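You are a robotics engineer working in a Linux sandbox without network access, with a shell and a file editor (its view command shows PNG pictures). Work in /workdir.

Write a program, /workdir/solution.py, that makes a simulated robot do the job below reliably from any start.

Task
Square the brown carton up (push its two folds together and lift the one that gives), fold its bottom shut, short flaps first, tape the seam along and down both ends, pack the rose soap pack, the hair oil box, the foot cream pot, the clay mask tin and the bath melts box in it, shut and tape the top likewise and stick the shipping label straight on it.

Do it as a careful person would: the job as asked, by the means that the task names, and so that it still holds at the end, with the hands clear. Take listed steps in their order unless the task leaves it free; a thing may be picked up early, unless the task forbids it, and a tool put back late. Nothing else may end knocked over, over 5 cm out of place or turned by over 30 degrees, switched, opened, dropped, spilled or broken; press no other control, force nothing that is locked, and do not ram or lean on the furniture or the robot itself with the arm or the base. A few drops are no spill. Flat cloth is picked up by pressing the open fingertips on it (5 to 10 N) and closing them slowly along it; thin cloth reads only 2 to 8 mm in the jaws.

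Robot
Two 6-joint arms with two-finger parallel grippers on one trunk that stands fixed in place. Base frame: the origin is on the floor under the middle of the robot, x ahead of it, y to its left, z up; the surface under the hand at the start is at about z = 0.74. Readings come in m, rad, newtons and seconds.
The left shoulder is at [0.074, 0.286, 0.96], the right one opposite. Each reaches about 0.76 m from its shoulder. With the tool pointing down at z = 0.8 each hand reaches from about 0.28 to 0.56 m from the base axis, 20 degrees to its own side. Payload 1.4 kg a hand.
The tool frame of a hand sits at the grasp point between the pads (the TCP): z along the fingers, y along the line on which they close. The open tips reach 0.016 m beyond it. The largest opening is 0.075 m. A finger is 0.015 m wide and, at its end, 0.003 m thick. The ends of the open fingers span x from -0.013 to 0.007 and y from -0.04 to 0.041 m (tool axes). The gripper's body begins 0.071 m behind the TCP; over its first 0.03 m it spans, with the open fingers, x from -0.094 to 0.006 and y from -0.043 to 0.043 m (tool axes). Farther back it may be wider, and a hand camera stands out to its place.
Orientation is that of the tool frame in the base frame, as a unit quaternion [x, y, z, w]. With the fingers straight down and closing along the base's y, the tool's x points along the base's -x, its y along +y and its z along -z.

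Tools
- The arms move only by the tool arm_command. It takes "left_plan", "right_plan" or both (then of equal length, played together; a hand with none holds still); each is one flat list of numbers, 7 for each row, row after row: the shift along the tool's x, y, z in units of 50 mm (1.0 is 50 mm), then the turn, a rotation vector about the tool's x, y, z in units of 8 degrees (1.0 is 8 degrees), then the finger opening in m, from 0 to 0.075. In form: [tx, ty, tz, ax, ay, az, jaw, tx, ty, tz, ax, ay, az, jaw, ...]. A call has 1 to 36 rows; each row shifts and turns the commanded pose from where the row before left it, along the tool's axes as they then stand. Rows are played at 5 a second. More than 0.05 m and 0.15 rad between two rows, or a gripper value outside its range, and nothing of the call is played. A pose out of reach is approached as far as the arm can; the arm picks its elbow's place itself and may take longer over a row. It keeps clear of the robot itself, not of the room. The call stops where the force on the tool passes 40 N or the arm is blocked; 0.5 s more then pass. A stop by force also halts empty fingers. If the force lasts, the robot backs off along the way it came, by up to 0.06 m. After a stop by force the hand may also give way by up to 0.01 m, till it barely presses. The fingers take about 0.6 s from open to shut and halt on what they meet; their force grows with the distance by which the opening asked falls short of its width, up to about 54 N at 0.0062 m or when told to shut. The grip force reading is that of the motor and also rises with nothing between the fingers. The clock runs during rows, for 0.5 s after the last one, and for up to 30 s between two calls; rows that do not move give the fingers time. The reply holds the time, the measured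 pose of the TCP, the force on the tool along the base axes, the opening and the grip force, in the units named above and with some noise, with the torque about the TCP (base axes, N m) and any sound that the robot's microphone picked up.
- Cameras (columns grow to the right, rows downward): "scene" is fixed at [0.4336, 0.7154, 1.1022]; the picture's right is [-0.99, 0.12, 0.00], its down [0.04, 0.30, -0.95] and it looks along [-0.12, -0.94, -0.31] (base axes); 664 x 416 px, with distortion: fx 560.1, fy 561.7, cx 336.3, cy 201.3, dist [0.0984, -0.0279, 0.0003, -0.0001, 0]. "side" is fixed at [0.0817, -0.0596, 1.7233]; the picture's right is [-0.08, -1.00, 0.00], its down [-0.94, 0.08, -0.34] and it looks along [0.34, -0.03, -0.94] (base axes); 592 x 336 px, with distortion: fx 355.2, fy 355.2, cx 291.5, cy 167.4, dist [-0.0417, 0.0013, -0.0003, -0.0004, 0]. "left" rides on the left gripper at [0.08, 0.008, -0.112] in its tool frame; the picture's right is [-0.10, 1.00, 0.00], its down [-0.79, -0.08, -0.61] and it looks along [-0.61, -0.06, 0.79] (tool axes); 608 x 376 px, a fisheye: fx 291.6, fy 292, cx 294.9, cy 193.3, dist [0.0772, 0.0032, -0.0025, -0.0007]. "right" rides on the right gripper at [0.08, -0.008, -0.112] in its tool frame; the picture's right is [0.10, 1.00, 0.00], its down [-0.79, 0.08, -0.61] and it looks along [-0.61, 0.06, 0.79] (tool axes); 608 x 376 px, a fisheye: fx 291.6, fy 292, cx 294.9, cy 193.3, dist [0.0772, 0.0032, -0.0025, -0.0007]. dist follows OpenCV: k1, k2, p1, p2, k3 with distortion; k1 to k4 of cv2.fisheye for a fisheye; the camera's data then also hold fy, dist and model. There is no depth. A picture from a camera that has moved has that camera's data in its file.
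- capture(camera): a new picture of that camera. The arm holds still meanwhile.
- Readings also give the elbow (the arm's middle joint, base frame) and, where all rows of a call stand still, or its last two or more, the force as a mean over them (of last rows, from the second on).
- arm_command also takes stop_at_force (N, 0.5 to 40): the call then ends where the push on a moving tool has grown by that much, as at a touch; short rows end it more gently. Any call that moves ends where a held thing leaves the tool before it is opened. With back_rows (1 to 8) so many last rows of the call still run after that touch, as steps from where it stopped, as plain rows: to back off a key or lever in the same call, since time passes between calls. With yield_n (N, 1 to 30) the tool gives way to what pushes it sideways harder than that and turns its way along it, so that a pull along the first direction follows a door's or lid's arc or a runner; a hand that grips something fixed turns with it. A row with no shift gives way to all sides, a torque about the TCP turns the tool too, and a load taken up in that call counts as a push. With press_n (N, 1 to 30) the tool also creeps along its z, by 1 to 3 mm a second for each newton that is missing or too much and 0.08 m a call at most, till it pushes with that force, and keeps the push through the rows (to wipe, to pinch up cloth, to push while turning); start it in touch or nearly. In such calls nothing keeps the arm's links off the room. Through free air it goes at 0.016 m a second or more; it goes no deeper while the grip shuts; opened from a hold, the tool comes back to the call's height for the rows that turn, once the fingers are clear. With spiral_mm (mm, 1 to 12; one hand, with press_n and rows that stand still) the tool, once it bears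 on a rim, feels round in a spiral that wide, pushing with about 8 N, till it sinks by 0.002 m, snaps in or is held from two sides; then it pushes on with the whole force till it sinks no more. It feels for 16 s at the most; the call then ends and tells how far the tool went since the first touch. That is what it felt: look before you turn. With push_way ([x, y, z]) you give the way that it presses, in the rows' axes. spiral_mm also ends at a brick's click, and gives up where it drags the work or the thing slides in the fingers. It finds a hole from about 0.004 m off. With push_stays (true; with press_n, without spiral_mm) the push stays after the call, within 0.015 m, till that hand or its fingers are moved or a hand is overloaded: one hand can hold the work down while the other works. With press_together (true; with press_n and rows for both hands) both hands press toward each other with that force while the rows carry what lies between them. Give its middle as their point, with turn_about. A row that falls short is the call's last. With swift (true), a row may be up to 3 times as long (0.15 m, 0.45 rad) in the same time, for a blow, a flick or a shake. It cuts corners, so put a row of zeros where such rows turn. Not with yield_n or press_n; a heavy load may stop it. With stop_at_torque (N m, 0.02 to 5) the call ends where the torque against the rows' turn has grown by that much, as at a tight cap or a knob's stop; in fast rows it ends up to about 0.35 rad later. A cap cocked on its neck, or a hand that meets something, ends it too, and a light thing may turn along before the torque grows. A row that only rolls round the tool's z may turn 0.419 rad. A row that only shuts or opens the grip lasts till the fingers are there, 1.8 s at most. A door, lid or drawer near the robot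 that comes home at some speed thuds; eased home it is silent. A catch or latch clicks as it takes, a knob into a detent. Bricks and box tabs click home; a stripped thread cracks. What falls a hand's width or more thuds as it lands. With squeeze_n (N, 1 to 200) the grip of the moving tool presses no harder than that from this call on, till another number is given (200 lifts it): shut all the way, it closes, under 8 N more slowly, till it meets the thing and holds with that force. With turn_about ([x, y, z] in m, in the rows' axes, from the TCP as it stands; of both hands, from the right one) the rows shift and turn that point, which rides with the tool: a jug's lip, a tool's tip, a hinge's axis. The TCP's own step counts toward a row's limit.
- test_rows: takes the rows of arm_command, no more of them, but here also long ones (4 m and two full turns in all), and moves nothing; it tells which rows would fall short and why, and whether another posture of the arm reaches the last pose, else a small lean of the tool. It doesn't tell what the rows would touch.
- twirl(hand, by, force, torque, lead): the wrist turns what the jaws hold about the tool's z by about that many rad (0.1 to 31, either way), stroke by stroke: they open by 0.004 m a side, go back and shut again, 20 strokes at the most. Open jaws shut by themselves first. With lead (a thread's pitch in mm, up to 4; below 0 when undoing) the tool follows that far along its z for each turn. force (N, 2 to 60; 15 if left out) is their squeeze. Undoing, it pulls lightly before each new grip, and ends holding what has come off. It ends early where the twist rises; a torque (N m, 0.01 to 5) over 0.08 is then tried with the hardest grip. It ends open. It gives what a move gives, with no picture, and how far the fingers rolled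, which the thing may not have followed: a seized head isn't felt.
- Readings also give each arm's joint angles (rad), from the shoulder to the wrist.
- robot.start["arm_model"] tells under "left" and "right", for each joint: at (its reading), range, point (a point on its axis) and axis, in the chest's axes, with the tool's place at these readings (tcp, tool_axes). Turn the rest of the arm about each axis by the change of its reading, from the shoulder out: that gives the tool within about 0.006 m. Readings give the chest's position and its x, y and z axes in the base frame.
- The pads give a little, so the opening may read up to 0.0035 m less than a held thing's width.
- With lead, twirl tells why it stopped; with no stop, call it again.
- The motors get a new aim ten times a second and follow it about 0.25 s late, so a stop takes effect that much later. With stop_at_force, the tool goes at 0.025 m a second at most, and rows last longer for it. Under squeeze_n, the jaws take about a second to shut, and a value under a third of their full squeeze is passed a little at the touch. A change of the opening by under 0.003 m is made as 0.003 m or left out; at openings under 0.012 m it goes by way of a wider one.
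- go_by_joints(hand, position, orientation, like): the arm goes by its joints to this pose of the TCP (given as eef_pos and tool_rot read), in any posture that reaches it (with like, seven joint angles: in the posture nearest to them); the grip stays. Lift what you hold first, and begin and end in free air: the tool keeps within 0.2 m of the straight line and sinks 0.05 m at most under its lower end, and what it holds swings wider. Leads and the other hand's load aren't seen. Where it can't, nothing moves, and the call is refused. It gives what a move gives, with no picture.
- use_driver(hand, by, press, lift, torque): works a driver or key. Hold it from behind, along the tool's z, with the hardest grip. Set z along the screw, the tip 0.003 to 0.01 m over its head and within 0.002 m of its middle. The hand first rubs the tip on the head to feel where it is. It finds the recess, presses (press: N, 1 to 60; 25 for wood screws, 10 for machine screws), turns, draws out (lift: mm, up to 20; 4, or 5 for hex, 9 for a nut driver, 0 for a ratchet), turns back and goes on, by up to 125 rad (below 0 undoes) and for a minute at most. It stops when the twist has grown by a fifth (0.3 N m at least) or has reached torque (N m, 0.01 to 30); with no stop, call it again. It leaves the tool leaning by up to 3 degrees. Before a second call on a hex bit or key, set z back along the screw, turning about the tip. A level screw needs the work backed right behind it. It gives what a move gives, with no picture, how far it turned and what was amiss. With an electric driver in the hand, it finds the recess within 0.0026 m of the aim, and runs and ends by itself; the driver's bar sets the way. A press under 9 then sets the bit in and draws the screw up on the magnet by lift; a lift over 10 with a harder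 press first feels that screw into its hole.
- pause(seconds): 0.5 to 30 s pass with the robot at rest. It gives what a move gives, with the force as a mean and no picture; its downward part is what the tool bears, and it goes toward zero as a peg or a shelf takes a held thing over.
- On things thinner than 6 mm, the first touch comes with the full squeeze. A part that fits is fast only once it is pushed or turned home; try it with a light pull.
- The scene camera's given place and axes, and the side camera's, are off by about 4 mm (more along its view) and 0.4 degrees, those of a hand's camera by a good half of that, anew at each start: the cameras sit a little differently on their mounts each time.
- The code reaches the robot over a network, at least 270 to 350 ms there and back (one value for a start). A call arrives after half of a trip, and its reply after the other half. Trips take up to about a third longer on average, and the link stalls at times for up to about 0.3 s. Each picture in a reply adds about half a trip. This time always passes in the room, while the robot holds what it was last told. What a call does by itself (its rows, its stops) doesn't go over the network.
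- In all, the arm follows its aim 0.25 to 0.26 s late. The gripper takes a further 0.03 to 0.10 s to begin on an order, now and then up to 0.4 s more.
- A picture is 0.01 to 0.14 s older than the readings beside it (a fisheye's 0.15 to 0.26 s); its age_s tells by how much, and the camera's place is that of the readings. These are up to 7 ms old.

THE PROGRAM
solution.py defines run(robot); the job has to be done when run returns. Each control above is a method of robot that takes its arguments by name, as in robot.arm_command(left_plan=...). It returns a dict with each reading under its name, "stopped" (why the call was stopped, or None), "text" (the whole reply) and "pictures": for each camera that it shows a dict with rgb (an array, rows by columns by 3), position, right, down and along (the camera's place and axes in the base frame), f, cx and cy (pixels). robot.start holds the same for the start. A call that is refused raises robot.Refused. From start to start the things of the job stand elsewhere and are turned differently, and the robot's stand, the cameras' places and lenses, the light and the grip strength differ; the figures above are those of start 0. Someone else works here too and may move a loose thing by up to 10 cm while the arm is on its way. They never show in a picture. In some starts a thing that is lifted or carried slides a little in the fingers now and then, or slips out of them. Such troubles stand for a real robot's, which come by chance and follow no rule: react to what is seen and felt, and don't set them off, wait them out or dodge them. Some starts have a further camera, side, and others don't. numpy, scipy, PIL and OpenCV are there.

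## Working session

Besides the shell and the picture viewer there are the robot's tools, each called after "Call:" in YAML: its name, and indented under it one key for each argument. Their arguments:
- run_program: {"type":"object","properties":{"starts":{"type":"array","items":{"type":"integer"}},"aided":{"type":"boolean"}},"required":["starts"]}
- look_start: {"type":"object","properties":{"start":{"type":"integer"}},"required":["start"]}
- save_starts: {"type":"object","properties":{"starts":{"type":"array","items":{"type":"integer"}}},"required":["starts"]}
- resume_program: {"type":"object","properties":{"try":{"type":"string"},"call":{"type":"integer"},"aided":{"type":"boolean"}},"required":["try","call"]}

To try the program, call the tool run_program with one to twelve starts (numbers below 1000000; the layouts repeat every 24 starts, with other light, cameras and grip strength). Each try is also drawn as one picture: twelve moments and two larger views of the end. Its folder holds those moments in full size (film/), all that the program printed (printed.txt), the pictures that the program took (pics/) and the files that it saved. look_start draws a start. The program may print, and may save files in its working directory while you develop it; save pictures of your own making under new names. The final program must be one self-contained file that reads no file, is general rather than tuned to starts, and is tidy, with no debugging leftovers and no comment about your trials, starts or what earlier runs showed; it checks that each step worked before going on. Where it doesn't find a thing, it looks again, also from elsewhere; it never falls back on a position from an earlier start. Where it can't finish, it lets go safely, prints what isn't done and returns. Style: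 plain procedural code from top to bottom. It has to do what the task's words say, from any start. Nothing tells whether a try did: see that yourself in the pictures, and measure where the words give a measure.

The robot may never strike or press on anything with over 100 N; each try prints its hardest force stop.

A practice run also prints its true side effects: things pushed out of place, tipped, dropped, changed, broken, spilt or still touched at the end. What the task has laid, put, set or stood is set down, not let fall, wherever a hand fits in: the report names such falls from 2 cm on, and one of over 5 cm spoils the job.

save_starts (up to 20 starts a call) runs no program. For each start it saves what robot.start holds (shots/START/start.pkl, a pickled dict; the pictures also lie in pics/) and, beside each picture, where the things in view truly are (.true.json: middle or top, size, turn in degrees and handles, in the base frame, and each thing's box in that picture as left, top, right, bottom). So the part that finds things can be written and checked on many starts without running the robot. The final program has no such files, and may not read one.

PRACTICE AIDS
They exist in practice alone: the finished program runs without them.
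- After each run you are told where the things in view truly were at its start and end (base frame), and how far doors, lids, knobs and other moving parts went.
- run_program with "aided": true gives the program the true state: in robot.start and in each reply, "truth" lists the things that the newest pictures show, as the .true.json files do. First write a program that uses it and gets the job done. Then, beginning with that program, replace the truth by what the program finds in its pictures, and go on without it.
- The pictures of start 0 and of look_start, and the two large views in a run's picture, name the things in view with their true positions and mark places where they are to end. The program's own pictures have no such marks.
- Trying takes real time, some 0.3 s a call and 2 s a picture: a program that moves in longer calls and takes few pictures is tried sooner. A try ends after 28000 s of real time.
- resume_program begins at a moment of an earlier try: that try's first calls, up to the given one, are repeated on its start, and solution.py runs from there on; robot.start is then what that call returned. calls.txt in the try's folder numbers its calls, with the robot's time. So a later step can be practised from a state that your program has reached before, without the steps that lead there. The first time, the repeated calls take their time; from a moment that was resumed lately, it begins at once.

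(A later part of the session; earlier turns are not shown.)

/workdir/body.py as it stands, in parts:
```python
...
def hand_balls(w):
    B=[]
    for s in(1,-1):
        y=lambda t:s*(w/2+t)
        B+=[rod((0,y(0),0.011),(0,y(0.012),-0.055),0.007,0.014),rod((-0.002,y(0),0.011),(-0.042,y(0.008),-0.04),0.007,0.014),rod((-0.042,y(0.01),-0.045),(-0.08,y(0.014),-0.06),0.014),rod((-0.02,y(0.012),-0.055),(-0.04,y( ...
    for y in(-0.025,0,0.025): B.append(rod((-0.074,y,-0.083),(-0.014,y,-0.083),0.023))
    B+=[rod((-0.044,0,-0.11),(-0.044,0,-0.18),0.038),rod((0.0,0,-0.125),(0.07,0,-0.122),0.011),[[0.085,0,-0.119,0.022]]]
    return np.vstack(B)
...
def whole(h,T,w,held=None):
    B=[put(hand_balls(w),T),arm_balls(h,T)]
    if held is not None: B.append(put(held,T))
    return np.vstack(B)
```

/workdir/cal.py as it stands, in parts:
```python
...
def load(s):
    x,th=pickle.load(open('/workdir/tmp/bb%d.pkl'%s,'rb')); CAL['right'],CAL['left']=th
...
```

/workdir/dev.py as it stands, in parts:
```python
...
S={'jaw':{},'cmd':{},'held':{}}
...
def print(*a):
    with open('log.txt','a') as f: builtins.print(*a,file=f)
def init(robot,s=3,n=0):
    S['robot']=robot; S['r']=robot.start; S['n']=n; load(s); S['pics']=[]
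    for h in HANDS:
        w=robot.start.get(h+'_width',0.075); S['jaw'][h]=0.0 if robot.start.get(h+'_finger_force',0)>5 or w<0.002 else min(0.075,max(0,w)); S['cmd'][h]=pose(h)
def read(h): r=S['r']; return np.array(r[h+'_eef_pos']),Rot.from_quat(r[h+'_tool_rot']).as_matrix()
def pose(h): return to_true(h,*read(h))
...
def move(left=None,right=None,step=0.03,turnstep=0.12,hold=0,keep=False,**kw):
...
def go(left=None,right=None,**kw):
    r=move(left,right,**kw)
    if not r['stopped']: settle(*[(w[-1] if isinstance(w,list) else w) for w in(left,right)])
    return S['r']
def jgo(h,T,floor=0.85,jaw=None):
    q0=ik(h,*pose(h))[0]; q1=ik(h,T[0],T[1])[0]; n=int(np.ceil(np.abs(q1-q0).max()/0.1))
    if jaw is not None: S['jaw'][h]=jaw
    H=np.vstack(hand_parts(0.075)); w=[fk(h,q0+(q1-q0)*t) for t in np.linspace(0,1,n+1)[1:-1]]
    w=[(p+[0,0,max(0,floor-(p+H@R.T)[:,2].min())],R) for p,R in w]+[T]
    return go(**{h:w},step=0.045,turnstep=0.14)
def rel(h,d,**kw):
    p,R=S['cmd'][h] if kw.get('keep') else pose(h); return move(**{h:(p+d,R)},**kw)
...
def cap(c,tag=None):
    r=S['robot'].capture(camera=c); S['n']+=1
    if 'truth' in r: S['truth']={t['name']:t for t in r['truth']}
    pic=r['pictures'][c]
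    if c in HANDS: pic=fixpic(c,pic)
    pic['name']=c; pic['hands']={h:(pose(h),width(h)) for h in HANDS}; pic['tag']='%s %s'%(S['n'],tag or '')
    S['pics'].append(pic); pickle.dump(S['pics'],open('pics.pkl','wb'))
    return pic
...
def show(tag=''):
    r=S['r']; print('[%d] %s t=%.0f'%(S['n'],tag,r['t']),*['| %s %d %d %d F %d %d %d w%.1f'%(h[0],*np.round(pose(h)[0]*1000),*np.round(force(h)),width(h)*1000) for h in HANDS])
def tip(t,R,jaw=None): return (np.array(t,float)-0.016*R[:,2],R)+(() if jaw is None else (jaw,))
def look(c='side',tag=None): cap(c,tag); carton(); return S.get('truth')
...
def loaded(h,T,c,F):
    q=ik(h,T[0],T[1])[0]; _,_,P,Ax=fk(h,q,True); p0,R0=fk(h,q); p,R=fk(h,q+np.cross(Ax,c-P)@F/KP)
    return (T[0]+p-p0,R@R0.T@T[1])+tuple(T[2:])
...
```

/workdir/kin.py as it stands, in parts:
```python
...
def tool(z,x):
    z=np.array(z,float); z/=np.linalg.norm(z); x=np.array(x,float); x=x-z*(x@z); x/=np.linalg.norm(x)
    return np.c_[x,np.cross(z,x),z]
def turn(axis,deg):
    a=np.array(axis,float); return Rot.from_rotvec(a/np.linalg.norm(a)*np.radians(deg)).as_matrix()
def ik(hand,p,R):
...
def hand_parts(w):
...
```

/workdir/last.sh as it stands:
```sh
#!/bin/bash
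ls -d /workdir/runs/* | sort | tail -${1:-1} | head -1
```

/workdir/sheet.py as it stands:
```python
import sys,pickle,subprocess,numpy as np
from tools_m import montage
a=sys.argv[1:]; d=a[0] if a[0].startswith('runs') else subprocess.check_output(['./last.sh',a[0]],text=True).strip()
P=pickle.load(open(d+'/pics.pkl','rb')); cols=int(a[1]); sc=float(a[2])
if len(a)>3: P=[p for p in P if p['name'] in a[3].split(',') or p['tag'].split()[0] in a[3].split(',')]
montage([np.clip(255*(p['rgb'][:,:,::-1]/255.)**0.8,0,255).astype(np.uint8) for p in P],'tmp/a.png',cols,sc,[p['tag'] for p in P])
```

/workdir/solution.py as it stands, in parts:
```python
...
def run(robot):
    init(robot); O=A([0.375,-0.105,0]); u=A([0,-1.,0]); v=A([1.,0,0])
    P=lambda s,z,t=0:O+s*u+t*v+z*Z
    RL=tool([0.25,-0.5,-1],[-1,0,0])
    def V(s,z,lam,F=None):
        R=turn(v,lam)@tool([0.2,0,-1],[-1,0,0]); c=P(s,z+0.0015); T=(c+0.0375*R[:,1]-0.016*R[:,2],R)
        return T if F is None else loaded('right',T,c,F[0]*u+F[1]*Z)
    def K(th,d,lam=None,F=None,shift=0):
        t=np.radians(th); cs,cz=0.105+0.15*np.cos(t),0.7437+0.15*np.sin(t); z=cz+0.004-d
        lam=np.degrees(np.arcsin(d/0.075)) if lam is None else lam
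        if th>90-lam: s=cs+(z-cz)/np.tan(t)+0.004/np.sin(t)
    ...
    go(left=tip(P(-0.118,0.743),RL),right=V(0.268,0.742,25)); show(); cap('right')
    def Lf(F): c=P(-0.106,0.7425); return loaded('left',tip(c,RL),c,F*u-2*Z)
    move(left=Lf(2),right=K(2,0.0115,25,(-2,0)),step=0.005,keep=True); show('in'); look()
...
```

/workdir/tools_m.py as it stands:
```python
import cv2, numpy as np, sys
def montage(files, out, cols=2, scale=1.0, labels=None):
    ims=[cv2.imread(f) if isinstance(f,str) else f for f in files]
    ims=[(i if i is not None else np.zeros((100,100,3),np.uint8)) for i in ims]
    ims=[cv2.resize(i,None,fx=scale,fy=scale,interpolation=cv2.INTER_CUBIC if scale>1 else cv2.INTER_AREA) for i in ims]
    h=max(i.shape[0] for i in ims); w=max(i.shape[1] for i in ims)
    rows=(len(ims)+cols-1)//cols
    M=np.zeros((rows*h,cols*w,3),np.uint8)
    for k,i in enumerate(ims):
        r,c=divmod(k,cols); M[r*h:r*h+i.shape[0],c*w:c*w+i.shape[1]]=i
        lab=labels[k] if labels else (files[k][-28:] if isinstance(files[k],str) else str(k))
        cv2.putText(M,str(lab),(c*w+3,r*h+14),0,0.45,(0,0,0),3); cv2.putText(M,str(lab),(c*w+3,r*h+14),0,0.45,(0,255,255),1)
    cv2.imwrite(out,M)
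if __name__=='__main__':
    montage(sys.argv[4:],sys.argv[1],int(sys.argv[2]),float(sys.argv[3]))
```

```bash
cd /workdir; cat $(./last.sh)/log.txt
```

```text
[8]  t=14 | l 374 18 767 F 0 0 1 w0.0 | r 366 -339 788 F -8 1 35 w73.4
   STOPPED stopped in row 4 (left hand): the force on the tool changed by as much as was asked; the c
[9] touch t=16 | l 370 20 757 F 0 1 1 w0.0 | r 367 -337 794 F -3 2 12 w74.5
   STOPPED stopped in row 3 (right hand): the force on the tool changed by as much as was asked; the 
[10] touch t=17 | l 370 20 757 F -1 1 2 w0.0 | r 365 -336 793 F 2 -1 0 w75.1
[-0.002 -0.     0.003] [-0.007  0.01   0.022]
[13]  t=21 | l 370 20 757 F 0 0 -1 w0.0 | r 364 -334 787 F -6 1 24 w73.7
[15] in t=23 | l 370 10 758 F -3 9 10 w0.0 | r 364 -328 783 F -3 -5 25 w74.5
   carton [0.376, -0.106, 0.742] -90.0 0 bB=0 lB=0 rB=0 lT=0 rT=0 bW=178 lW=2 rW=2
[17] th 2 t=26 | l 369 6 761 F -1 19 9 w0.0 | r 361 -324 783 F -2 -15 25 w75.1
   carton [0.376, -0.106, 0.742] -90.0 0 bB=0 lB=0 rB=0 lT=0 rT=0 bW=178 lW=2 rW=2
[19] th 6 t=28 | l 369 6 761 F 0 16 7 w0.0 | r 363 -324 786 F 0 -16 9 w75.1
   carton [0.376, -0.106, 0.742] -90.0 0 bB=0 lB=0 rB=0 lT=0 rT=0 bW=178 lW=2 rW=2
[21] th 12 t=29 | l 375 -19 774 F -1 1 0 w0.0 | r 362 -299 808 F 0 -1 -2 w75.1
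   carton [0.378, -0.131, 0.742] -89.0 0 bB=0 lB=0 rB=0 lT=0 rT=0 bW=178 lW=2 rW=2
[23] th 20 t=31 | l 373 -14 770 F 0 1 1 w0.0 | r 367 -300 826 F 0 -1 -2 w75.1
   carton [0.378, -0.131, 0.742] -89.0 0 bB=0 lB=0 rB=0 lT=0 rT=0 bW=178 lW=2 rW=2
[25] th 30 t=33 | l 372 -7 765 F -3 2 2 w0.0 | r 370 -297 846 F 3 -1 -1 w75.1
   carton [0.378, -0.131, 0.742] -89.0 0 bB=0 lB=0 rB=0 bT=0 lT=0 bW=178 lW=2 rW=2
[27] th 45 t=35 | l 370 -3 762 F 0 0 1 w0.0 | r 371 -275 869 F 0 0 -2 w75.1
   carton [0.378, -0.131, 0.742] -89.0 0 bB=0 fB=0 lB=0 rB=0 lT=0 bW=178 lW=2 rW=2
[29] th 60 t=37 | l 370 -3 762 F 0 0 1 w0.0 | r 371 -243 887 F 0 -1 -2 w75.1
   carton [0.378, -0.131, 0.742] -89.0 0 bB=0 fB=0 lB=0 fT=0 lT=0 bW=178 lW=2 rW=2
[31] th 75 t=40 | l 370 -3 762 F 0 0 0 w0.0 | r 369 -206 899 F 0 -1 -2 w75.1
   carton [0.378, -0.131, 0.742] -89.0 0 bB=0 fB=0 lB=0 fT=0 lT=0 bW=178 lW=2 rW=2
[33] th 90 t=42 | l 370 -3 762 F 0 0 0 w0.0 | r 369 -173 903 F -3 -1 -2 w75.1
   carton [0.378, -0.131, 0.742] -89.0 0 bB=0 fB=0 lB=0 bT=0 fT=0 lT=0 bW=178 lW=2
[38] th 105 t=47 | l 328 163 921 F 2 -1 0 w0.0 | r 366 -145 897 F -1 0 1 w75.1
   carton [0.378, -0.131, 0.742] -89.0 0 bB=0 fB=0 lB=0 bT=0 fT=0 lT=0 bW=178 lW=2
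[40] th 120 t=50 | l 327 163 921 F 3 -1 -1 w0.0 | r 368 -118 883 F -3 -1 0 w75.1
   carton [0.378, -0.131, 0.742] -89.0 0 bB=0 fB=0 lB=0 bT=0 fT=0 lT=0 bW=178 lW=2
[42] th 135 t=52 | l 327 163 922 F 1 -1 -1 w0.0 | r 368 -126 864 F -1 -1 1 w75.1
   carton [0.378, -0.131, 0.742] -89.0 0 bB=0 fB=0 lB=0 bT=0 fT=0 lT=0 bW=178 lW=2
[44] th 150 t=54 | l 327 163 922 F 1 0 0 w0.0 | r 367 -155 833 F 0 0 1 w75.1
   carton [0.378, -0.131, 0.742] -89.0 0 bB=0 fB=0 lB=0 bT=0 fT=0 lT=0 bW=178 lW=2
[46] th 163 t=56 | l 327 163 922 F 1 0 0 w0.0 | r 368 -179 805 F 0 1 2 w75.1
   carton [0.378, -0.131, 0.742] -89.0 0 bB=0 fB=0 lB=0 fT=0 lT=0 bW=178 lW=2 rW=2
[49] th 150 t=59 | l 327 163 922 F 1 0 0 w0.0 | r 376 -158 832 F -1 0 -2 w75.1
   carton [0.378, -0.131, 0.742] -89.0 0 bB=0 fB=0 lB=0 bT=0 fT=0 lT=0 bW=178 lW=2
[51] th 135 t=61 | l 327 163 922 F 2 -1 -1 w0.0 | r 375 -127 862 F 0 0 -2 w75.1
   carton [0.378, -0.131, 0.742] -89.0 0 bB=0 fB=0 lB=0 bT=0 fT=0 lT=0 bW=178 lW=2
[53] th 120 t=63 | l 327 163 922 F 1 0 0 w0.0 | r 375 -131 884 F -1 0 -2 w75.1
   carton [0.378, -0.131, 0.742] -89.0 0 bB=0 fB=0 lB=0 bT=0 fT=0 lT=0 bW=178 lW=2
[55] th 100 t=65 | l 327 163 922 F 1 0 0 w0.0 | r 375 -175 904 F 4 0 -1 w75.1
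   carton [0.378, -0.131, 0.742] -89.0 0 bB=0 fB=0 lB=0 bT=0 fT=0 lT=0 bW=178 lW=2
[57]  t=67 | l 327 163 922 F 1 -1 -1 w0.0 | r 377 -206 954 F 0 0 -2 w75.1
   carton [0.378, -0.131, 0.742] -89.0 0 bB=0 fB=0 rB=0 bT=0 fT=0 bW=178 lW=2 rW=2
   carton [0.378, -0.131, 0.742] -89.0 0 bB=0 fB=0 rB=0 bT=0 fT=0 bW=178 lW=2 rW=2
```

```bash
cd /workdir; python3 sheet.py 1 2 1.3 14,16,20,22
```

```text
(no output)
```

View /workdir/tmp/a.png

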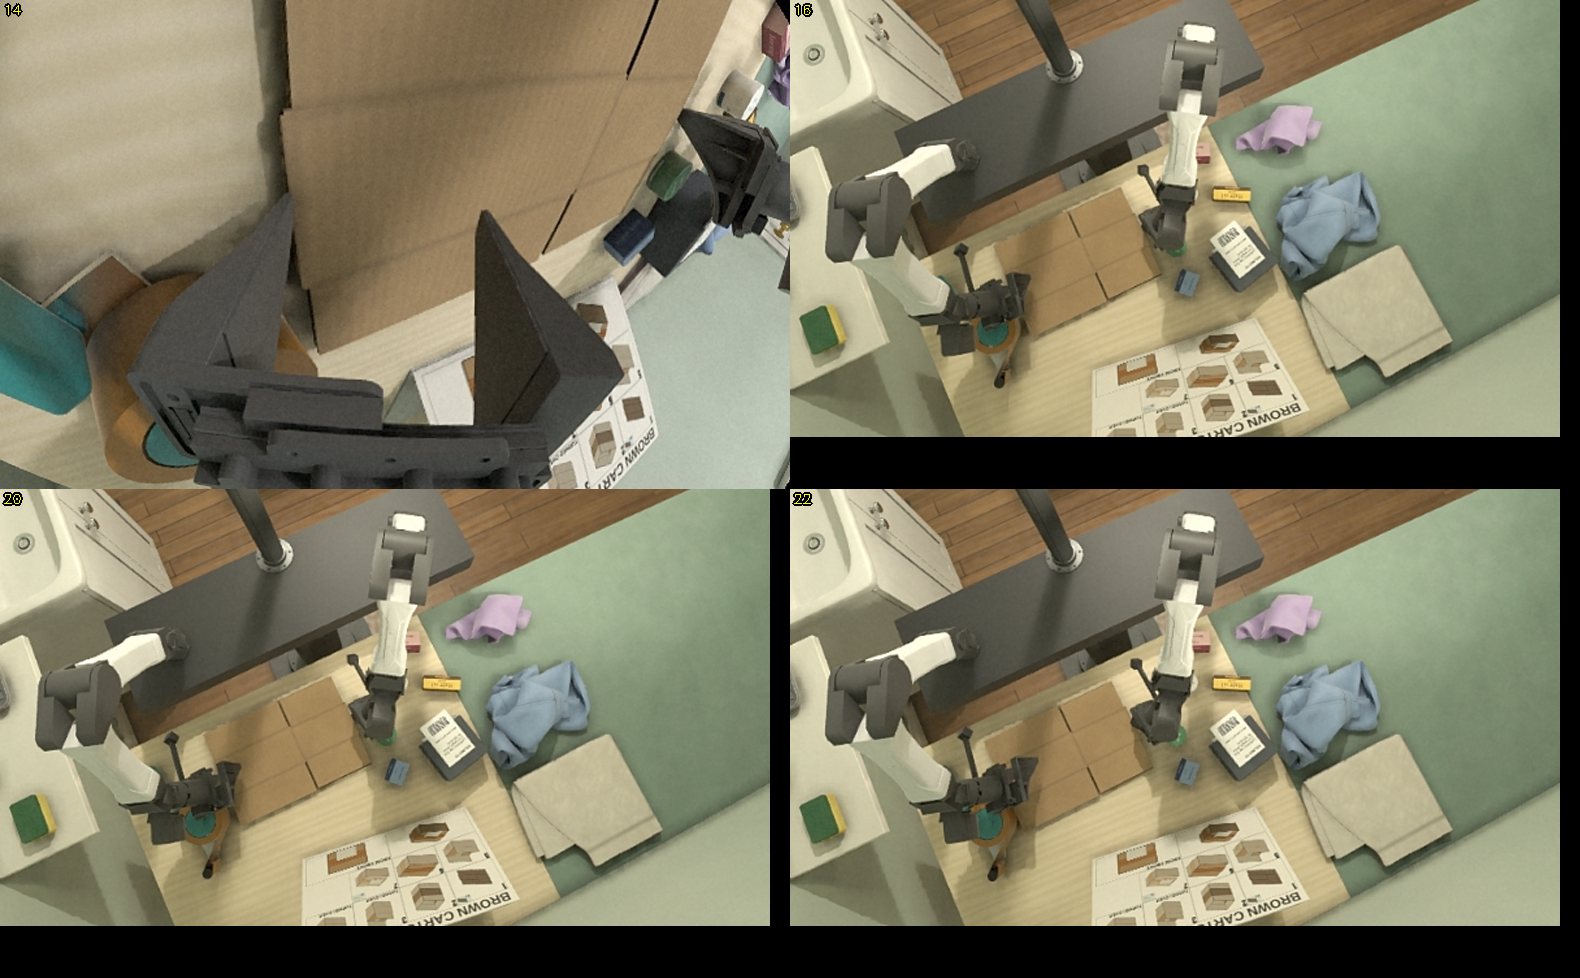

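```bash
cd /workdir; cat > tmp/t1.py <<'E'
import sys; sys.path.insert(0,'/workdir')
from kin import *; from body import *
A=np.array;Z=A([0,0,1.])
G=(A([0.5615,-0.4472,0.771]),turn(Z,15.7)); GB=put(GUN_BALLS,G)
O=A([0.375,-0.105,0]); u=A([0,-1.,0]); v=A([1.,0,0])
def surf(parts,k=6):
    out=[]
    for P in parts:
        for a in P:
            for b in P: out.append(np.linspace(a,b,k))
    return np.vstack(out)
H=surf(hand_parts(0.075)); c=G[0]+G[1]@[-0.105,0.06,0]
for t in(0,-0.025):
  for lam in(15,20,25):
    o=[]
    for phi in(11,20,25,30):
        R=turn(v,lam)@tool([np.tan(np.radians(phi)),0,-1],[-1,0,0]); p=O+0.268*u+t*v+0.7415*Z+0.0375*R[:,1]-0.016*R[:,2]
        W=H@R.T+p; r=np.hypot(*(W-c)[:,:2].T)
        o.append('%.3f/%.3f/%.2f'%(gap(put(hand_balls(0.075),(p,R)),GB),W[r<0.054,2].min()-0.796,ik('right',p,R)[1]))
    print(t,lam,o)
E
python3 tmp/t1.py
```

```text
0 15 ['-0.013/-0.021/0.95', '-0.006/-0.013/0.77', '-0.001/-0.005/0.67', '0.003/0.009/0.57']
0 20 ['-0.016/-0.023/0.99', '-0.008/-0.015/0.80', '-0.004/-0.008/0.70', '0.001/0.005/0.60']
0 25 ['-0.019/-0.026/1.03', '-0.010/-0.018/0.84', '-0.005/-0.011/0.74', '-0.001/0.001/0.64']
-0.025 15 ['0.004/0.004/0.84', '0.015/0.015/0.66', '0.020/0.024/0.57', '0.025/0.040/0.47']
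-0.025 20 ['0.001/0.000/0.88', '0.013/0.011/0.70', '0.019/0.020/0.60', '0.024/0.035/0.51']
-0.025 25 ['-0.001/-0.004/0.92', '0.010/0.007/0.74', '0.016/0.018/0.65', '0.023/0.032/0.55']
```

```bash
cd /workdir; python3 - <<'E'
s=open('solution.py').read()
s=s.replace("P=lambda s,z,t=0:","P=lambda s,z,t=-0.025:").replace("tool([0.2,0,-1],[-1,0,0]); c=P(s,z+0.0015)","tool([0.4,0,-1],[-1,0,0]); c=P(s,z+0.0025)")
s=s.replace("c=P(-0.106,0.7425); return loaded('left',tip(c,RL),c,F*u-2*Z)","c=P(-0.110,0.743); return loaded('left',tip(c,RL),c,F*u-3*Z)")
open('solution.py','w').write(s)
E
```

```text
(no output)
```

Call:
run_program:
  starts: [3]
  aided: true

```text
start 3: the program ran to its end; ended at 80 s after 59 calls; force stops 0; side effects: none; picture: runs/019_start3/film.png
truly, at the start (base frame, m): brown carton middle [0.375, -0.105, 0.742], turned -90.0 degrees; rose soap pack middle [0.257, 0.204, 0.754], turned 66.0 degrees; brown carton inside top [0.333, -0.105, 0.818], turned -90.0 degrees; hair oil box middle [0.394, 0.24, 0.757], turned -119.0 degrees; foot cream pot middle [0.347, 0.14, 0.759], turned 87.0 degrees; clay mask tin middle [0.451, 0.057, 0.754], turned 37.0 degrees; bath melts box middle [0.544, 0.042, 0.758], turned -46.0 degrees; shipping label middle [0.522, 0.182, 0.815], turned -78.0 degrees; purple face cloth middle [0.302, 0.435, 0.768], its own corners [[0.325, 0.547, 0.743], [0.36, 0.43, 0.745], [0.268, 0.32, 0.743], [0.366, 0.452, 0.786]], 21% lying open; brown carton left bottom flap middle [0.293, -0.075, 0.748], turned to 0.0 degrees (shut 90.0, open 0.0); brown carton front bottom flap middle [0.289, -0.105, 0.742], turned to 0.0 degrees (shut 90.0, open 0.0); brown carton left wall middle [0.375, -0.075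, 0.748], turned to 2.0 degrees (shut 90.0, open 0.0); brown carton back bottom flap middle [0.289, -0.255, 0.751], turned to 0.0 degrees (shut 90.0, open 0.0); brown carton left top flap middle [0.457, -0.075, 0.748], turned to 0.0 degrees (shut 90.0, open 0.0); brown carton back wall middle [0.375, -0.255, 0.751], turned to 178.0 degrees (shut 90.0, open 0.0); brown carton front top flap middle [0.461, -0.105, 0.742], turned to 0.0 degrees (shut 90.0, open 0.0)
truly, at the end (base frame, m): brown carton middle [0.376, -0.088, 0.742], turned -90.0 degrees; rose soap pack middle [0.257, 0.204, 0.754], turned 66.0 degrees; brown carton inside top [0.334, -0.088, 0.818], turned -90.0 degrees; hair oil box middle [0.394, 0.24, 0.757], turned -119.0 degrees; foot cream pot middle [0.347, 0.14, 0.759], turned 87.0 degrees; clay mask tin middle [0.451, 0.057, 0.754], turned 37.0 degrees; bath melts box middle [0.544, 0.042, 0.758], turned -46.0 degrees; shipping label middle [0.522, 0.182, 0.815], turned -78.0 degrees; brown carton back wall middle [0.375, -0.238, 0.751], turned to 178.0 degrees (shut 90.0, open 0.0); brown carton back bottom flap middle [0.289, -0.238, 0.751], turned to 0.2 degrees (shut 90.0, open 0.0); brown carton back top flap middle [0.462, -0.238, 0.751], turned to 0.1 degrees (shut 90.0, open 0.0); brown carton front bottom flap middle [0.289, -0.088, 0.742], turned to 0.4 degrees (shut 90.0, open 0.0); brown carton left wall middle [0.376, -0.058, 0.748], turned to 2.0 degrees (shut 90.0, open 0.0); brown carton left bottom flap middle [0.293, -0.058, 0.748], turned to -0.1 degrees (shut 90.0, open 0.0); brown carton front top flap middle [0.462, -0.088, 0.742], turned to 0.0 degrees (shut 90.0, open 0.0); brown carton left top flap middle [0.458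, -0.058, 0.748], turned to 0.3 degrees (shut 90.0, open 0.0)
truly, parts that move: brown carton left bottom flap turns from 90 (shut) to 0 (open) degrees: 0 at the start, -0.1 to 0 on the way, -0.1 at the end; brown carton front bottom flap turns from 90 (shut) to 0 (open) degrees: 0 at the start, 0 to 0.4 on the way, 0.4 at the end; brown carton left wall turns from 90 (shut) to 0 (open) degrees: 2 at the start, 2 to 2.1 on the way, 2 at the end; brown carton back bottom flap turns from 90 (shut) to 0 (open) degrees: 0 at the start, 0 to 0.2 on the way, 0.2 at the end; brown carton left top flap turns from 90 (shut) to 0 (open) degrees: 0 at the start, 0 to 0.3 on the way, 0.3 at the end; brown carton back wall turns from 90 (shut) to 0 (open) degrees: 178 at the start, 177.9 to 178 on the way, 178 at the end; brown carton front top flap turns from 90 (shut) to 0 (open) degrees: 0 at the start, 0 to 0 on the way, 0 at the end; brown carton back top flap turns from 90 (shut) to 0 (open) degrees: 0 at the start, 0 to 0.1 on the way, 0.1 at the end
```

```bash
cd /workdir; cat $(./last.sh)/log.txt
```

```text
[8]  t=14 | l 345 21 764 F 1 -1 0 w0.0 | r 347 -346 783 F 1 0 -1 w75.1
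   STOPPED stopped in row 4 (left hand): the force on the tool changed by as much as was asked; the c
[9] touch t=16 | l 343 20 757 F 2 2 4 w0.0 | r 346 -346 782 F 0 0 -1 w75.1
   STOPPED stopped in row 4 (right hand): the force on the tool changed by as much as was asked; the 
[10] touch t=18 | l 343 20 757 F 0 2 3 w0.0 | r 346 -344 775 F 0 -1 0 w75.1
[-0.003  0.     0.003] [0.002 0.001 0.003]
[11]  t=19 | l 346 19 758 F -2 1 1 w0.0 | r 345 -345 775 F 2 -2 5 w74.8
[13] in t=21 | l 345 11 757 F -3 3 2 w0.0 | r 345 -341 773 F -2 -8 10 w75.1
   carton [0.375, -0.106, 0.742] -90.0 0 bB=0 fB=0 lB=0 rB=0 bW=178 lW=2 rW=2
[15] th 2 t=23 | l 346 4 762 F -1 12 1 w0.0 | r 341 -327 775 F -2 -15 15 w75.1
   carton [0.374, -0.109, 0.742] -89.0 0 bB=0 fB=0 lB=0 rB=0 bW=178 lW=2 rW=2
[17] th 6 t=25 | l 346 5 761 F -2 12 1 w0.0 | r 343 -326 783 F 0 -11 -3 w75.1
   carton [0.374, -0.108, 0.744] -89.0 1 bB=0 fB=0 lB=0 rB=0 bW=178 lW=2 rW=2
[19] th 12 t=27 | l 346 6 760 F -4 11 2 w0.0 | r 344 -326 796 F 0 -11 0 w75.1
   carton [0.375, -0.108, 0.748] -89.0 3 bB=0 fB=0 lB=0 rB=0 bW=178 lW=2 rW=2
[21] th 20 t=29 | l 347 8 759 F 1 6 5 w0.0 | r 348 -323 818 F 2 -8 -2 w75.1
   carton [0.376, -0.106, 0.754] -88.0 7 bB=0 fB=0 lB=0 rB=0 lT=0 bW=178 lW=2 rW=2
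[23] th 30 t=31 | l 345 11 757 F 2 5 7 w0.0 | r 349 -317 839 F 1 -7 -1 w75.1
   carton [0.377, -0.102, 0.761] -88.0 10 bB=0 fB=0 lB=0 rB=0 lT=0 bW=178 lW=2 rW=2
[25] th 45 t=33 | l 345 11 757 F 2 5 6 w0.0 | r 357 -304 865 F 1 -12 1 w75.1
   carton [0.382, -0.099, 0.77] -87.0 15 bB=0 fB=0 lB=0 rB=0 lT=0 bW=178 lW=2 rW=2
[27] th 60 t=35 | l 346 11 757 F 0 5 6 w0.0 | r 364 -291 885 F 0 -18 4 w75.1
   carton [0.384, -0.096, 0.777] -86.0 20 bB=0 fB=0 lB=0 rB=0 lT=0 bW=178 lW=2 rW=2
[29] th 75 t=38 | l 346 14 757 F 2 8 8 w0.0 | r 363 -275 898 F 2 -26 9 w75.1
   carton [0.383, -0.092, 0.783] -86.0 23 bB=0 fB=0 lB=0 rB=0 lT=0 bW=178 lW=2 rW=2
   STOPPED stopped in row 4 (right hand): the arm was blocked (hand on something outside); the comman
[31] th 90 t=40 | l 346 16 757 F 0 4 4 w0.0 | r 345 -275 900 F -2 -4 1 w75.1
   carton [0.378, -0.091, 0.786] -90.0 25 bB=0 fB=0 lB=0 rB=0 lT=0 bW=177 lW=2 rW=2
[36] th 105 t=48 | l 296 176 917 F 2 0 0 w0.0 | r 334 -142 896 F 0 0 1 w75.1
   carton [0.376, -0.088, 0.742] -90.0 0 bB=0 fB=0 lB=0 rB=0 fT=0 bW=178 lW=2 rW=2
[38] th 120 t=50 | l 295 176 917 F 3 -1 0 w0.0 | r 334 -109 883 F -2 -2 0 w75.1
   carton [0.376, -0.088, 0.742] -90.0 0 bB=0 fB=0 lB=0 fT=0 lT=0 bW=178 lW=2 rW=2
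[40] th 135 t=52 | l 295 176 917 F 1 0 0 w0.0 | r 339 -117 865 F 0 0 1 w75.1
   carton [0.376, -0.088, 0.742] -90.0 0 bB=0 fB=0 lB=0 fT=0 lT=0 bW=178 lW=2 rW=2
[42] th 150 t=54 | l 295 176 917 F 1 0 -1 w0.0 | r 339 -146 836 F 0 1 1 w75.1
   carton [0.376, -0.088, 0.742] -90.0 0 bB=0 fB=0 lB=0 rB=0 fT=0 bW=178 lW=2 rW=2
[44] th 163 t=56 | l 295 176 917 F 2 -1 0 w0.0 | r 340 -170 807 F 0 1 2 w75.1
   carton [0.376, -0.088, 0.742] -90.0 0 bB=0 fB=0 lB=0 rB=0 bT=0 bW=178 lW=2 rW=2
[47] th 150 t=59 | l 295 176 917 F 2 -1 -1 w0.0 | r 347 -149 836 F 0 -1 -2 w75.1
   carton [0.376, -0.088, 0.742] -90.0 0 bB=0 fB=0 lB=0 rB=0 fT=0 bW=178 lW=2 rW=2
[49] th 135 t=61 | l 295 176 917 F 1 0 0 w0.0 | r 346 -119 866 F 0 0 -2 w75.1
   carton [0.376, -0.088, 0.742] -90.0 0 bB=0 fB=0 lB=0 fT=0 lT=0 bW=178 lW=2 rW=2
[51] th 120 t=63 | l 295 176 917 F 1 0 0 w0.0 | r 347 -125 890 F -1 1 -2 w75.1
   carton [0.376, -0.088, 0.742] -90.0 0 bB=0 fB=0 lB=0 fT=0 lT=0 bW=178 lW=2 rW=2
[53] th 100 t=66 | l 295 176 917 F 1 -1 -1 w0.0 | r 349 -168 908 F 2 2 0 w75.1
   carton [0.376, -0.088, 0.742] -90.0 0 bB=0 fB=0 lB=0 rB=0 bT=0 bW=178 lW=2 rW=2
[55]  t=68 | l 295 176 918 F 1 0 1 w0.0 | r 352 -197 956 F 0 0 -1 w75.1
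   carton [0.376, -0.088, 0.742] -90.0 0 bB=0 fB=0 lB=0 rB=0 bT=0 bW=178 lW=2 rW=2
   carton [0.376, -0.088, 0.742] -90.0 0 bB=0 fB=0 lB=0 rB=0 bT=0 bW=178 lW=2 rW=2
```

```bash
cd /workdir; cat > solution.py <<'E'
import sys; sys.path.insert(0,'/workdir')
from dev import *
def run(robot):
    init(robot); O=A([0.375,-0.105,0]); u=A([0,-1.,0]); v=A([1.,0,0])
    P=lambda s,z,t=-0.025:O+s*u+t*v+z*Z
    lean=lambda lam,phi:turn(v,lam)@tool([np.tan(np.radians(phi)),0,-1],[-1,0,0])
    def at(h,c,R,y,F=None):
        T=(c-R@[0.007,y,0.016],R); return T if F is None else loaded(h,T,c,F[0]*u+F[1]*Z)
    RL=lean(-30,15); RR=lean(28,22); w=0.012
    Lf=lambda s,z,F=None:at('left',P(s,z),RL,-0.003,F); Rt=lambda s,z,F=None:at('right',P(s,z),RR,w/2+0.003,F)
    def N(th,F): t=np.radians(th); return Rt(0.105+0.15*np.cos(t),0.7437+0.15*np.sin(t),F)
    def K(th,d,lam=None,F=None,shift=0):
        t=np.radians(th); cs,cz=0.105+0.15*np.cos(t),0.7437+0.15*np.sin(t); z=cz+0.004-d
        lam=np.degrees(np.arcsin(d/0.075)) if lam is None else lam
        if th>90-lam: s=cs+(z-cz)/np.tan(t)+0.004/np.sin(t)
        else: s=cs+0.004*np.sin(t)-(cz-0.004*np.cos(t)-z)*np.tan(np.radians(lam))
        return at('right',P(s+shift,z),lean(lam,22),-0.0375,F)
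    jgo('left',Lf(-0.114,0.88),jaw=0); jgo('right',Rt(0.262,0.86),jaw=w)
    go(left=Lf(-0.114,0.753),right=Rt(0.262,0.759)); show()
    move(left=Lf(-0.109,0.743,(0,-5)),right=Rt(0.262,0.7485,(0,-3)),step=0.005,keep=True); show('down'); cap('right'); cap('left')
    print(pose('left')[0]-Lf(-0.109,0.743)[0],pose('right')[0]-Rt(0.262,0.7485)[0])
    move(left=Lf(-0.107,0.743,(5,-6)),right=N(2,(-6,-3)),step=0.005,keep=True); show('in'); look()
    for th,F in((2,12),(6,12),(12,10),(20,7),(30,5),(45,4),(60,4)):
        move(left=Lf(-0.107,0.743,(F*0.8,-6)),right=N(th,(-F,-2)),step=0.01,keep=True); show('th %d'%th); look(); print(pose('right')[0]-N(th,None)[0])
    cap('right')
    move(right=[N(45,None),N(30,None),Rt(0.27,0.82)],step=0.015); show('back'); look()
    go(right=K(20,0.016,25,None,0.02)+(0.075,)); cap('right')
    for th,d,lam,F in((20,0.016,25,2),(30,0.016,25,3),(45,0.018,22,3),(60,0.02,19,3)):
        move(right=K(th,d,lam,(-F,0)),step=0.01,keep=True); show('th %d'%th); look()
    for th in(75,90):
        move(right=K(th,0.02,None,(-4,-3 if th<80 else -8)),step=0.01,keep=True); show('th %d'%th); look()
    cap('scene'); rel('left',A([-0.02,0.06,0.06])); rel('left',A([-0.03,0.1,0.1]))
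    for th,d,sh,F in((105,0.02,0,(-2,-8)),(120,0.018,0,(-1,-6)),(135,0.014,0.04,(0,-3)),(150,0.011,0.09,(0,-3)),(163,0.007,0.125,(0,-3))):
        move(right=K(th,d,None,F,sh),step=0.01,keep=True); show('th %d'%th); look()
    cap('scene')
    for th,d,sh in((150,0.011,0.09),(135,0.014,0.04),(120,0.014,0.02),(100,0.014,0.02)):
        move(right=K(th,d,None,None,sh),step=0.01,keep=True); show('th %d'%th); look()
    rel('right',A([0,-0.03,0.05])); show(); look(); S['r']=robot.pause(seconds=10); S['n']+=1; look(); cap('scene')
E
```

```text
(no output)
```

Call:
run_program:
  starts: [3]
  aided: true

```text
start 3: the program ran to its end; ended at 94 s after 72 calls; force stops 3, the hardest at 60 N; side effects: none; picture: runs/020_start3/film.png
truly, at the start (base frame, m): brown carton middle [0.375, -0.105, 0.742], turned -90.0 degrees; rose soap pack middle [0.257, 0.204, 0.754], turned 66.0 degrees; brown carton inside top [0.333, -0.105, 0.818], turned -90.0 degrees; hair oil box middle [0.394, 0.24, 0.757], turned -119.0 degrees; foot cream pot middle [0.347, 0.14, 0.759], turned 87.0 degrees; clay mask tin middle [0.451, 0.057, 0.754], turned 37.0 degrees; bath melts box middle [0.544, 0.042, 0.758], turned -46.0 degrees; shipping label middle [0.522, 0.182, 0.815], turned -78.0 degrees; purple face cloth middle [0.302, 0.435, 0.768], its own corners [[0.325, 0.547, 0.743], [0.36, 0.43, 0.745], [0.268, 0.32, 0.743], [0.366, 0.452, 0.786]], 21% lying open; brown carton left bottom flap middle [0.293, -0.075, 0.748], turned to 0.0 degrees (shut 90.0, open 0.0); brown carton front bottom flap middle [0.289, -0.105, 0.742], turned to 0.0 degrees (shut 90.0, open 0.0); brown carton left wall middle [0.375, -0.075, 0.748], turned to 2.0 degrees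 (shut 90.0, open 0.0); brown carton back bottom flap middle [0.289, -0.255, 0.751], turned to 0.0 degrees (shut 90.0, open 0.0); brown carton left top flap middle [0.457, -0.075, 0.748], turned to 0.0 degrees (shut 90.0, open 0.0); brown carton back wall middle [0.375, -0.255, 0.751], turned to 178.0 degrees (shut 90.0, open 0.0); brown carton front top flap middle [0.461, -0.105, 0.742], turned to 0.0 degrees (shut 90.0, open 0.0)
truly, at the end (base frame, m): brown carton middle [0.382, -0.132, 0.742], turned -88.0 degrees; rose soap pack middle [0.257, 0.204, 0.754], turned 66.0 degrees; brown carton inside top [0.34, -0.133, 0.818], turned -88.0 degrees; hair oil box middle [0.394, 0.24, 0.757], turned -119.0 degrees; foot cream pot middle [0.347, 0.14, 0.759], turned 87.0 degrees; clay mask tin middle [0.451, 0.057, 0.754], turned 37.0 degrees; bath melts box middle [0.544, 0.042, 0.758], turned -46.0 degrees; shipping label middle [0.522, 0.182, 0.815], turned -78.0 degrees; brown carton back wall middle [0.382, -0.125, 0.895], turned to 87.5 degrees (shut 90.0, open 0.0); brown carton back bottom flap middle [0.296, -0.127, 0.895], turned to 0.0 degrees (shut 90.0, open 0.0); brown carton right wall middle [0.385, -0.235, 0.819], turned to 92.5 degrees (shut 90.0, open 0.0); brown carton right bottom flap middle [0.302, -0.237, 0.819], turned to -0.0 degrees (shut 90.0, open 0.0); brown carton back top flap middle [0.468, -0.123, 0.895], turned to 0.0 degrees (shut 90.0, open 0.0); brown carton right top flap middle [0.467, -0.233, 0.819], turned to -0.0 degrees (shut 90.0, open 0.0); brown carton left bottom flap middle [0.297, -0.024, 0.819], turned to 0.0 degrees (shut 90.0, open 0.0); brown carton left wall middle [0.379, -0.021, 0.819], turned to 92.5 degrees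 (shut 90.0, open 0.0)
truly, parts that move: brown carton left bottom flap turns from 90 (shut) to 0 (open) degrees: 0 at the start, 0 to 0 on the way, 0 at the end; brown carton front bottom flap turns from 90 (shut) to 0 (open) degrees: 0 at the start, 0 to 0.2 on the way, 0.2 at the end; brown carton left wall turns from 90 (shut) to 0 (open) degrees: 2 at the start, 2 to 134.6 on the way, 92.5 at the end; brown carton back bottom flap turns from 90 (shut) to 0 (open) degrees: 0 at the start, 0 to 0 on the way, 0 at the end; brown carton left top flap turns from 90 (shut) to 0 (open) degrees: 0 at the start, 0 to 0 on the way, 0 at the end; brown carton back wall turns from 90 (shut) to 0 (open) degrees: 178 at the start, 45 to 178 on the way, 87.5 at the end; brown carton front top flap turns from 90 (shut) to 0 (open) degrees: 0 at the start, 0 to 1 on the way, 1 at the end; brown carton back top flap turns from 90 (shut) to 0 (open) degrees: 0 at the start, 0 to 0 on the way, 0 at the end
```

```bash
cd /workdir; cat $(./last.sh)/log.txt
```

```text
[8]  t=15 | l 352 21 767 F 0 -1 2 w0.0 | r 352 -383 771 F 0 0 2 w12.2
[9] down t=16 | l 346 22 755 F -5 13 22 w0.0 | r 351 -383 761 F -1 0 8 w12.2
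[-0.006  0.007 -0.002] [ 0.001 -0.     0.001]
[12] in t=19 | l 346 20 755 F -1 19 26 w0.0 | r 350 -379 761 F -4 -13 17 w12.5
   carton [0.375, -0.105, 0.742] -90.0 0 fB=0 lB=0 rB=0 lT=0 bW=178 lW=2 rW=2
   STOPPED stopped in row 2 (right hand): the force on the tool passed its limit at 40 N (the reading
[14] th 2 t=21 | l 348 15 757 F 2 -2 -1 w0.0 | r 351 -380 762 F -2 -1 3 w12.5
   carton [0.375, -0.107, 0.742] -90.0 0 fB=0 lB=0 rB=0 lT=0 bW=178 lW=2 rW=2
[ 0.    -0.004  0.001]
[16] th 6 t=24 | l 348 11 757 F -2 5 1 w0.0 | r 340 -357 771 F 0 -6 -2 w12.8
   carton [0.374, -0.105, 0.742] -90.0 0 bB=0 fB=0 lB=0 rB=0 bW=178 lW=2 rW=2
[-0.011  0.019  0.001]
[18] th 12 t=25 | l 348 12 757 F -1 4 4 w0.0 | r 343 -356 787 F 1 -4 -2 w12.5
   carton [0.375, -0.104, 0.747] -90.0 3 bB=0 fB=0 lB=0 rB=0 bW=178 lW=2 rW=2
[-0.008  0.016  0.001]
[20] th 20 t=27 | l 348 13 757 F 0 0 4 w0.0 | r 348 -355 805 F 0 -2 -2 w12.5
   carton [0.376, -0.104, 0.752] -89.0 6 bB=0 fB=0 lB=0 rB=0 bW=178 lW=2 rW=2
[-0.003  0.012 -0.001]
[22] th 30 t=29 | l 348 14 756 F -1 2 7 w0.0 | r 350 -351 827 F 1 -4 -2 w12.5
   carton [0.377, -0.103, 0.758] -88.0 9 bB=0 fB=0 lB=0 rB=0 bW=178 lW=2 rW=2
[-0.     0.005 -0.002]
[24] th 45 t=31 | l 348 14 756 F 1 1 7 w0.0 | r 357 -341 855 F 0 -7 -1 w12.8
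   carton [0.38, -0.1, 0.766] -87.0 14 bB=0 fB=0 lB=0 rB=0 lT=0 bW=178 lW=2 rW=2
[ 0.006 -0.009 -0.006]
[26] th 60 t=33 | l 348 14 756 F 0 -1 5 w0.0 | r 353 -305 880 F 2 -4 0 w12.5
   carton [0.378, -0.104, 0.742] -88.0 0 bB=0 fB=0 lB=0 rB=0 lT=0 bW=130 lW=49 rW=49
[ 0.002 -0.004 -0.005]
[29] back t=37 | l 348 14 756 F 0 2 6 w0.0 | r 341 -376 831 F -2 2 1 w12.2
   carton [0.374, -0.105, 0.742] -90.0 0 fB=0 lB=0 rB=0 lT=0 bW=163 lW=16 rW=16
[34] th 20 t=42 | l 348 14 756 F 0 0 6 w0.0 | r 348 -322 815 F 2 -3 -1 w75.1
   carton [0.375, -0.105, 0.742] -90.0 0 bB=0 fB=0 lB=0 rB=0 rT=0 bW=163 lW=16 rW=16
[36] th 30 t=44 | l 348 14 756 F 0 0 6 w0.0 | r 353 -311 839 F 0 -4 -1 w75.1
   carton [0.376, -0.104, 0.742] -89.0 0 bB=0 fB=0 lB=0 rB=0 rT=0 bW=152 lW=27 rW=27
[38] th 45 t=46 | l 348 14 756 F -1 0 5 w0.0 | r 353 -286 865 F 0 -3 -2 w75.1
   carton [0.376, -0.104, 0.742] -89.0 0 bB=0 fB=0 lB=0 rB=0 lT=0 bW=137 lW=42 rW=42
[40] th 60 t=49 | l 348 14 756 F -1 1 5 w0.0 | r 352 -253 886 F 1 -3 -2 w75.1
   carton [0.377, -0.105, 0.747] -89.0 3 bB=0 lB=0 rB=0 lT=0 rT=0 bW=126 lW=54 rW=54
[42] th 75 t=51 | l 348 14 756 F 0 -1 5 w0.0 | r 358 -210 905 F -1 -8 8 w75.1
   carton [0.38, -0.105, 0.747] -87.0 2 bB=0 fB=0 lB=0 rB=0 lT=0 bW=106 lW=73 rW=73
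[44] th 90 t=53 | l 348 14 756 F -1 1 5 w0.0 | r 351 -173 903 F 0 -2 7 w75.1
   carton [0.378, -0.106, 0.743] -88.0 1 bB=0 fB=0 lB=0 rB=0 lT=0 bW=85 lW=94 rW=94
[49] th 105 t=59 | l 300 179 912 F 0 -1 -2 w0.0 | r 350 -141 897 F -2 -1 7 w75.1
   carton [0.378, -0.105, 0.742] -88.0 0 bB=0 fB=0 lB=0 rB=0 bT=0 rT=0 bW=71 rW=108
[51] th 120 t=61 | l 300 179 912 F 1 0 -1 w0.0 | r 348 -111 882 F -2 0 3 w75.1
   carton [0.378, -0.105, 0.742] -88.0 0 bB=0 fB=0 lB=0 rB=0 bT=0 rT=0 bW=57 rW=122
[53] th 135 t=63 | l 300 179 912 F 1 0 -1 w0.0 | r 352 -117 865 F 0 2 4 w75.1
   carton [0.382, -0.13, 0.742] -88.0 0 bB=0 fB=0 rB=0 bT=0 rT=0 bW=45 lW=134 rW=134
   STOPPED stopped in row 5 (right hand): the force on the tool passed its limit at 42 N (the reading
[55] th 150 t=66 | l 300 179 912 F 0 0 1 w0.0 | r 355 -125 859 F 1 -1 6 w75.1
   carton [0.382, -0.132, 0.742] -88.0 0 bB=0 fB=0 rB=0 bT=0 fT=1 rT=0 bW=45 rW=135
   STOPPED stopped in row 6 (right hand): the force on the tool passed its limit at 60 N (the reading
[57] th 163 t=70 | l 300 179 912 F 0 0 1 w0.0 | r 357 -127 858 F 2 0 5 w75.1
   carton [0.382, -0.132, 0.742] -88.0 0 bB=0 fB=0 rB=0 bT=0 fT=1 rT=0 bW=45 rW=135
[60] th 150 t=72 | l 300 179 912 F -1 0 -1 w0.0 | r 355 -128 854 F -4 -4 26 w75.1
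   carton [0.382, -0.132, 0.742] -88.0 0 bB=0 fB=0 rB=0 bT=0 fT=1 rT=0 bW=45 rW=135
[62] th 135 t=75 | l 300 179 912 F 0 -1 1 w0.0 | r 354 -125 866 F -2 -2 2 w75.1
   carton [0.382, -0.132, 0.742] -88.0 0 bB=0 fB=0 rB=0 bT=0 fT=1 rT=0 bW=45 rW=135
[64] th 120 t=77 | l 300 179 912 F 0 0 0 w0.0 | r 349 -133 885 F 0 1 -2 w75.1
   carton [0.382, -0.132, 0.742] -88.0 0 bB=0 fB=0 rB=0 bT=0 rT=0 bW=55 lW=124 rW=124
[66] th 100 t=79 | l 300 179 912 F 0 0 0 w0.0 | r 350 -178 906 F 2 0 0 w75.1
   carton [0.382, -0.132, 0.742] -88.0 0 bB=0 fB=0 rB=0 bT=0 rT=0 bW=75 lW=104 rW=104
[68]  t=81 | l 300 179 912 F 0 0 -1 w0.0 | r 355 -208 955 F 0 0 -2 w75.1
   carton [0.382, -0.132, 0.742] -88.0 0 bB=0 fB=0 lB=0 rB=0 bT=0 rT=0 bW=87 rW=92
   carton [0.382, -0.132, 0.742] -88.0 0 bB=0 lB=0 rB=0 bT=0 rT=0 bW=87 lW=92 rW=92
```

```bash
cd /workdir; tail -5 runs/020_start3/calls.txt | cut -c1-150; cat > steps.py <<'E'
from dev import *
def at(h,c,R,pt,F=None):
    T=(c-R@A(pt),R); return T if F is None else loaded(h,T,c,A(F,float))
def frame(yaw,rho=0):
    R=turn(Z,yaw); return turn(-R[:,0],rho)@R
def lathe(c,yaw,rho,n0,lam,F,gapl=0,gapr=0,rl=(42,25)):
    R=frame(yaw,rho); u,v,w=R.T; n=turn(-u,rho+n0)@Z; l=np.radians(lam)
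    RL=tool(u*np.cos(l)-n*np.sin(l),-n); y=turn(Z,yaw)[:,1]
    RR=turn(y,rl[0])@tool(y*np.tan(np.radians(rl[1]))-Z,-y)
    return at('left',c-(0.1085+gapl)*u,RL,[-0.008 if lam>0 else 0.007,0,0.016],F*u),at('right',c+(0.1085+gapr)*u,RR,[0.007,0.003,0.016],-F*u)
def high(rho): r=np.radians(rho); return 0.74+0.123*abs(np.sin(r))+0.0785*abs(np.cos(r))
def both(seq,**kw): return move(left=[a for a,b in seq],right=[b for a,b in seq],**kw)
E
cat > solution.py <<'E'
import sys; sys.path.insert(0,'/workdir')
from steps import *
def run(robot):
    init(robot,n=72); c=A([0.382,-0.129,0.8185]); yaw=-88
    a,b=lathe(c,yaw,0,-45,30,0,0.03,0.03)
    jgo('left',(a[0]+0.06*Z,a[1]),jaw=0.075); jgo('right',(b[0]+0.12*Z,b[1]),jaw=0.0)
    go(*lathe(c,yaw,0,-45,30,0,0.012,0.012)); show(); cap('left'); cap('right'); cap('scene')
    both([lathe(c,yaw,0,-45,30,0),lathe(c,yaw,0,-45,30,8)],step=0.008,keep=True); show('squeeze'); look()
    for rho,lam in((0,30),(20,25),(45,15),(70,15),(90,15)):
        c[2]=high(rho)+0.02; both([lathe(c,yaw,rho,-45,lam,8)],step=0.02,keep=True); show('rho %d'%rho); look(); cap('scene')
    c[2]=high(90); both([lathe(c,yaw,90,-45,15,8)],step=0.01,keep=True); show('down'); look()
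    both([lathe(c,yaw,90,-45,15,0),lathe(c,yaw,90,-45,15,0,0.03,0.03)],step=0.01,keep=True); show('off'); look(); cap('scene')
E
python3 - <<'E'
from steps import *
load(3); c=A([0.382,-0.129,0.8185])
for rho,lam in((0,30),(20,25),(45,15),(70,15),(90,15)):
    c[2]=high(rho); a,b=lathe(c,-88,rho,-45,lam,0); print(rho,[np.round(np.degrees(ik(h,*T)[0])) for h,T in zip(HANDS,(a,b))], (lambda B:(B[:,2]-B[:,3]).min())(whole('left',a,0.075)))
E
```

```text
68 81.1 s arm_command
69 81.4 s capture
70 92.4 s pause
71 92.7 s capture
72 93.2 s capture
```

```bash
cd /workdir; cat log.txt; rm log.txt
```

```text
0 [array([ 39.,  34., 147., -68.,  65., -59.]), array([-12.,  19., 131.,   8.,  46.,   4.])] 0.7818522831729046
20 [array([ 33.,  22., 140., -41.,  50., -48.]), array([-12.,  13., 128.,  17.,  46.,   4.])] 0.8091527244208581
45 [array([ 26.,  24., 132., -36.,  32., -26.]), array([-12.,  10., 125.,  24.,  46.,   4.])] 0.8055914856530462
70 [array([ 24.,  30., 122., -26.,  23.,  -8.]), array([-12.,  10., 125.,  24.,  46.,   4.])] 0.8106830581489551
90 [array([ 22.,  39., 117., -27.,  17.,   9.]), array([-12.,  12., 128.,  19.,  46.,   4.])] 0.8021865334794733
```

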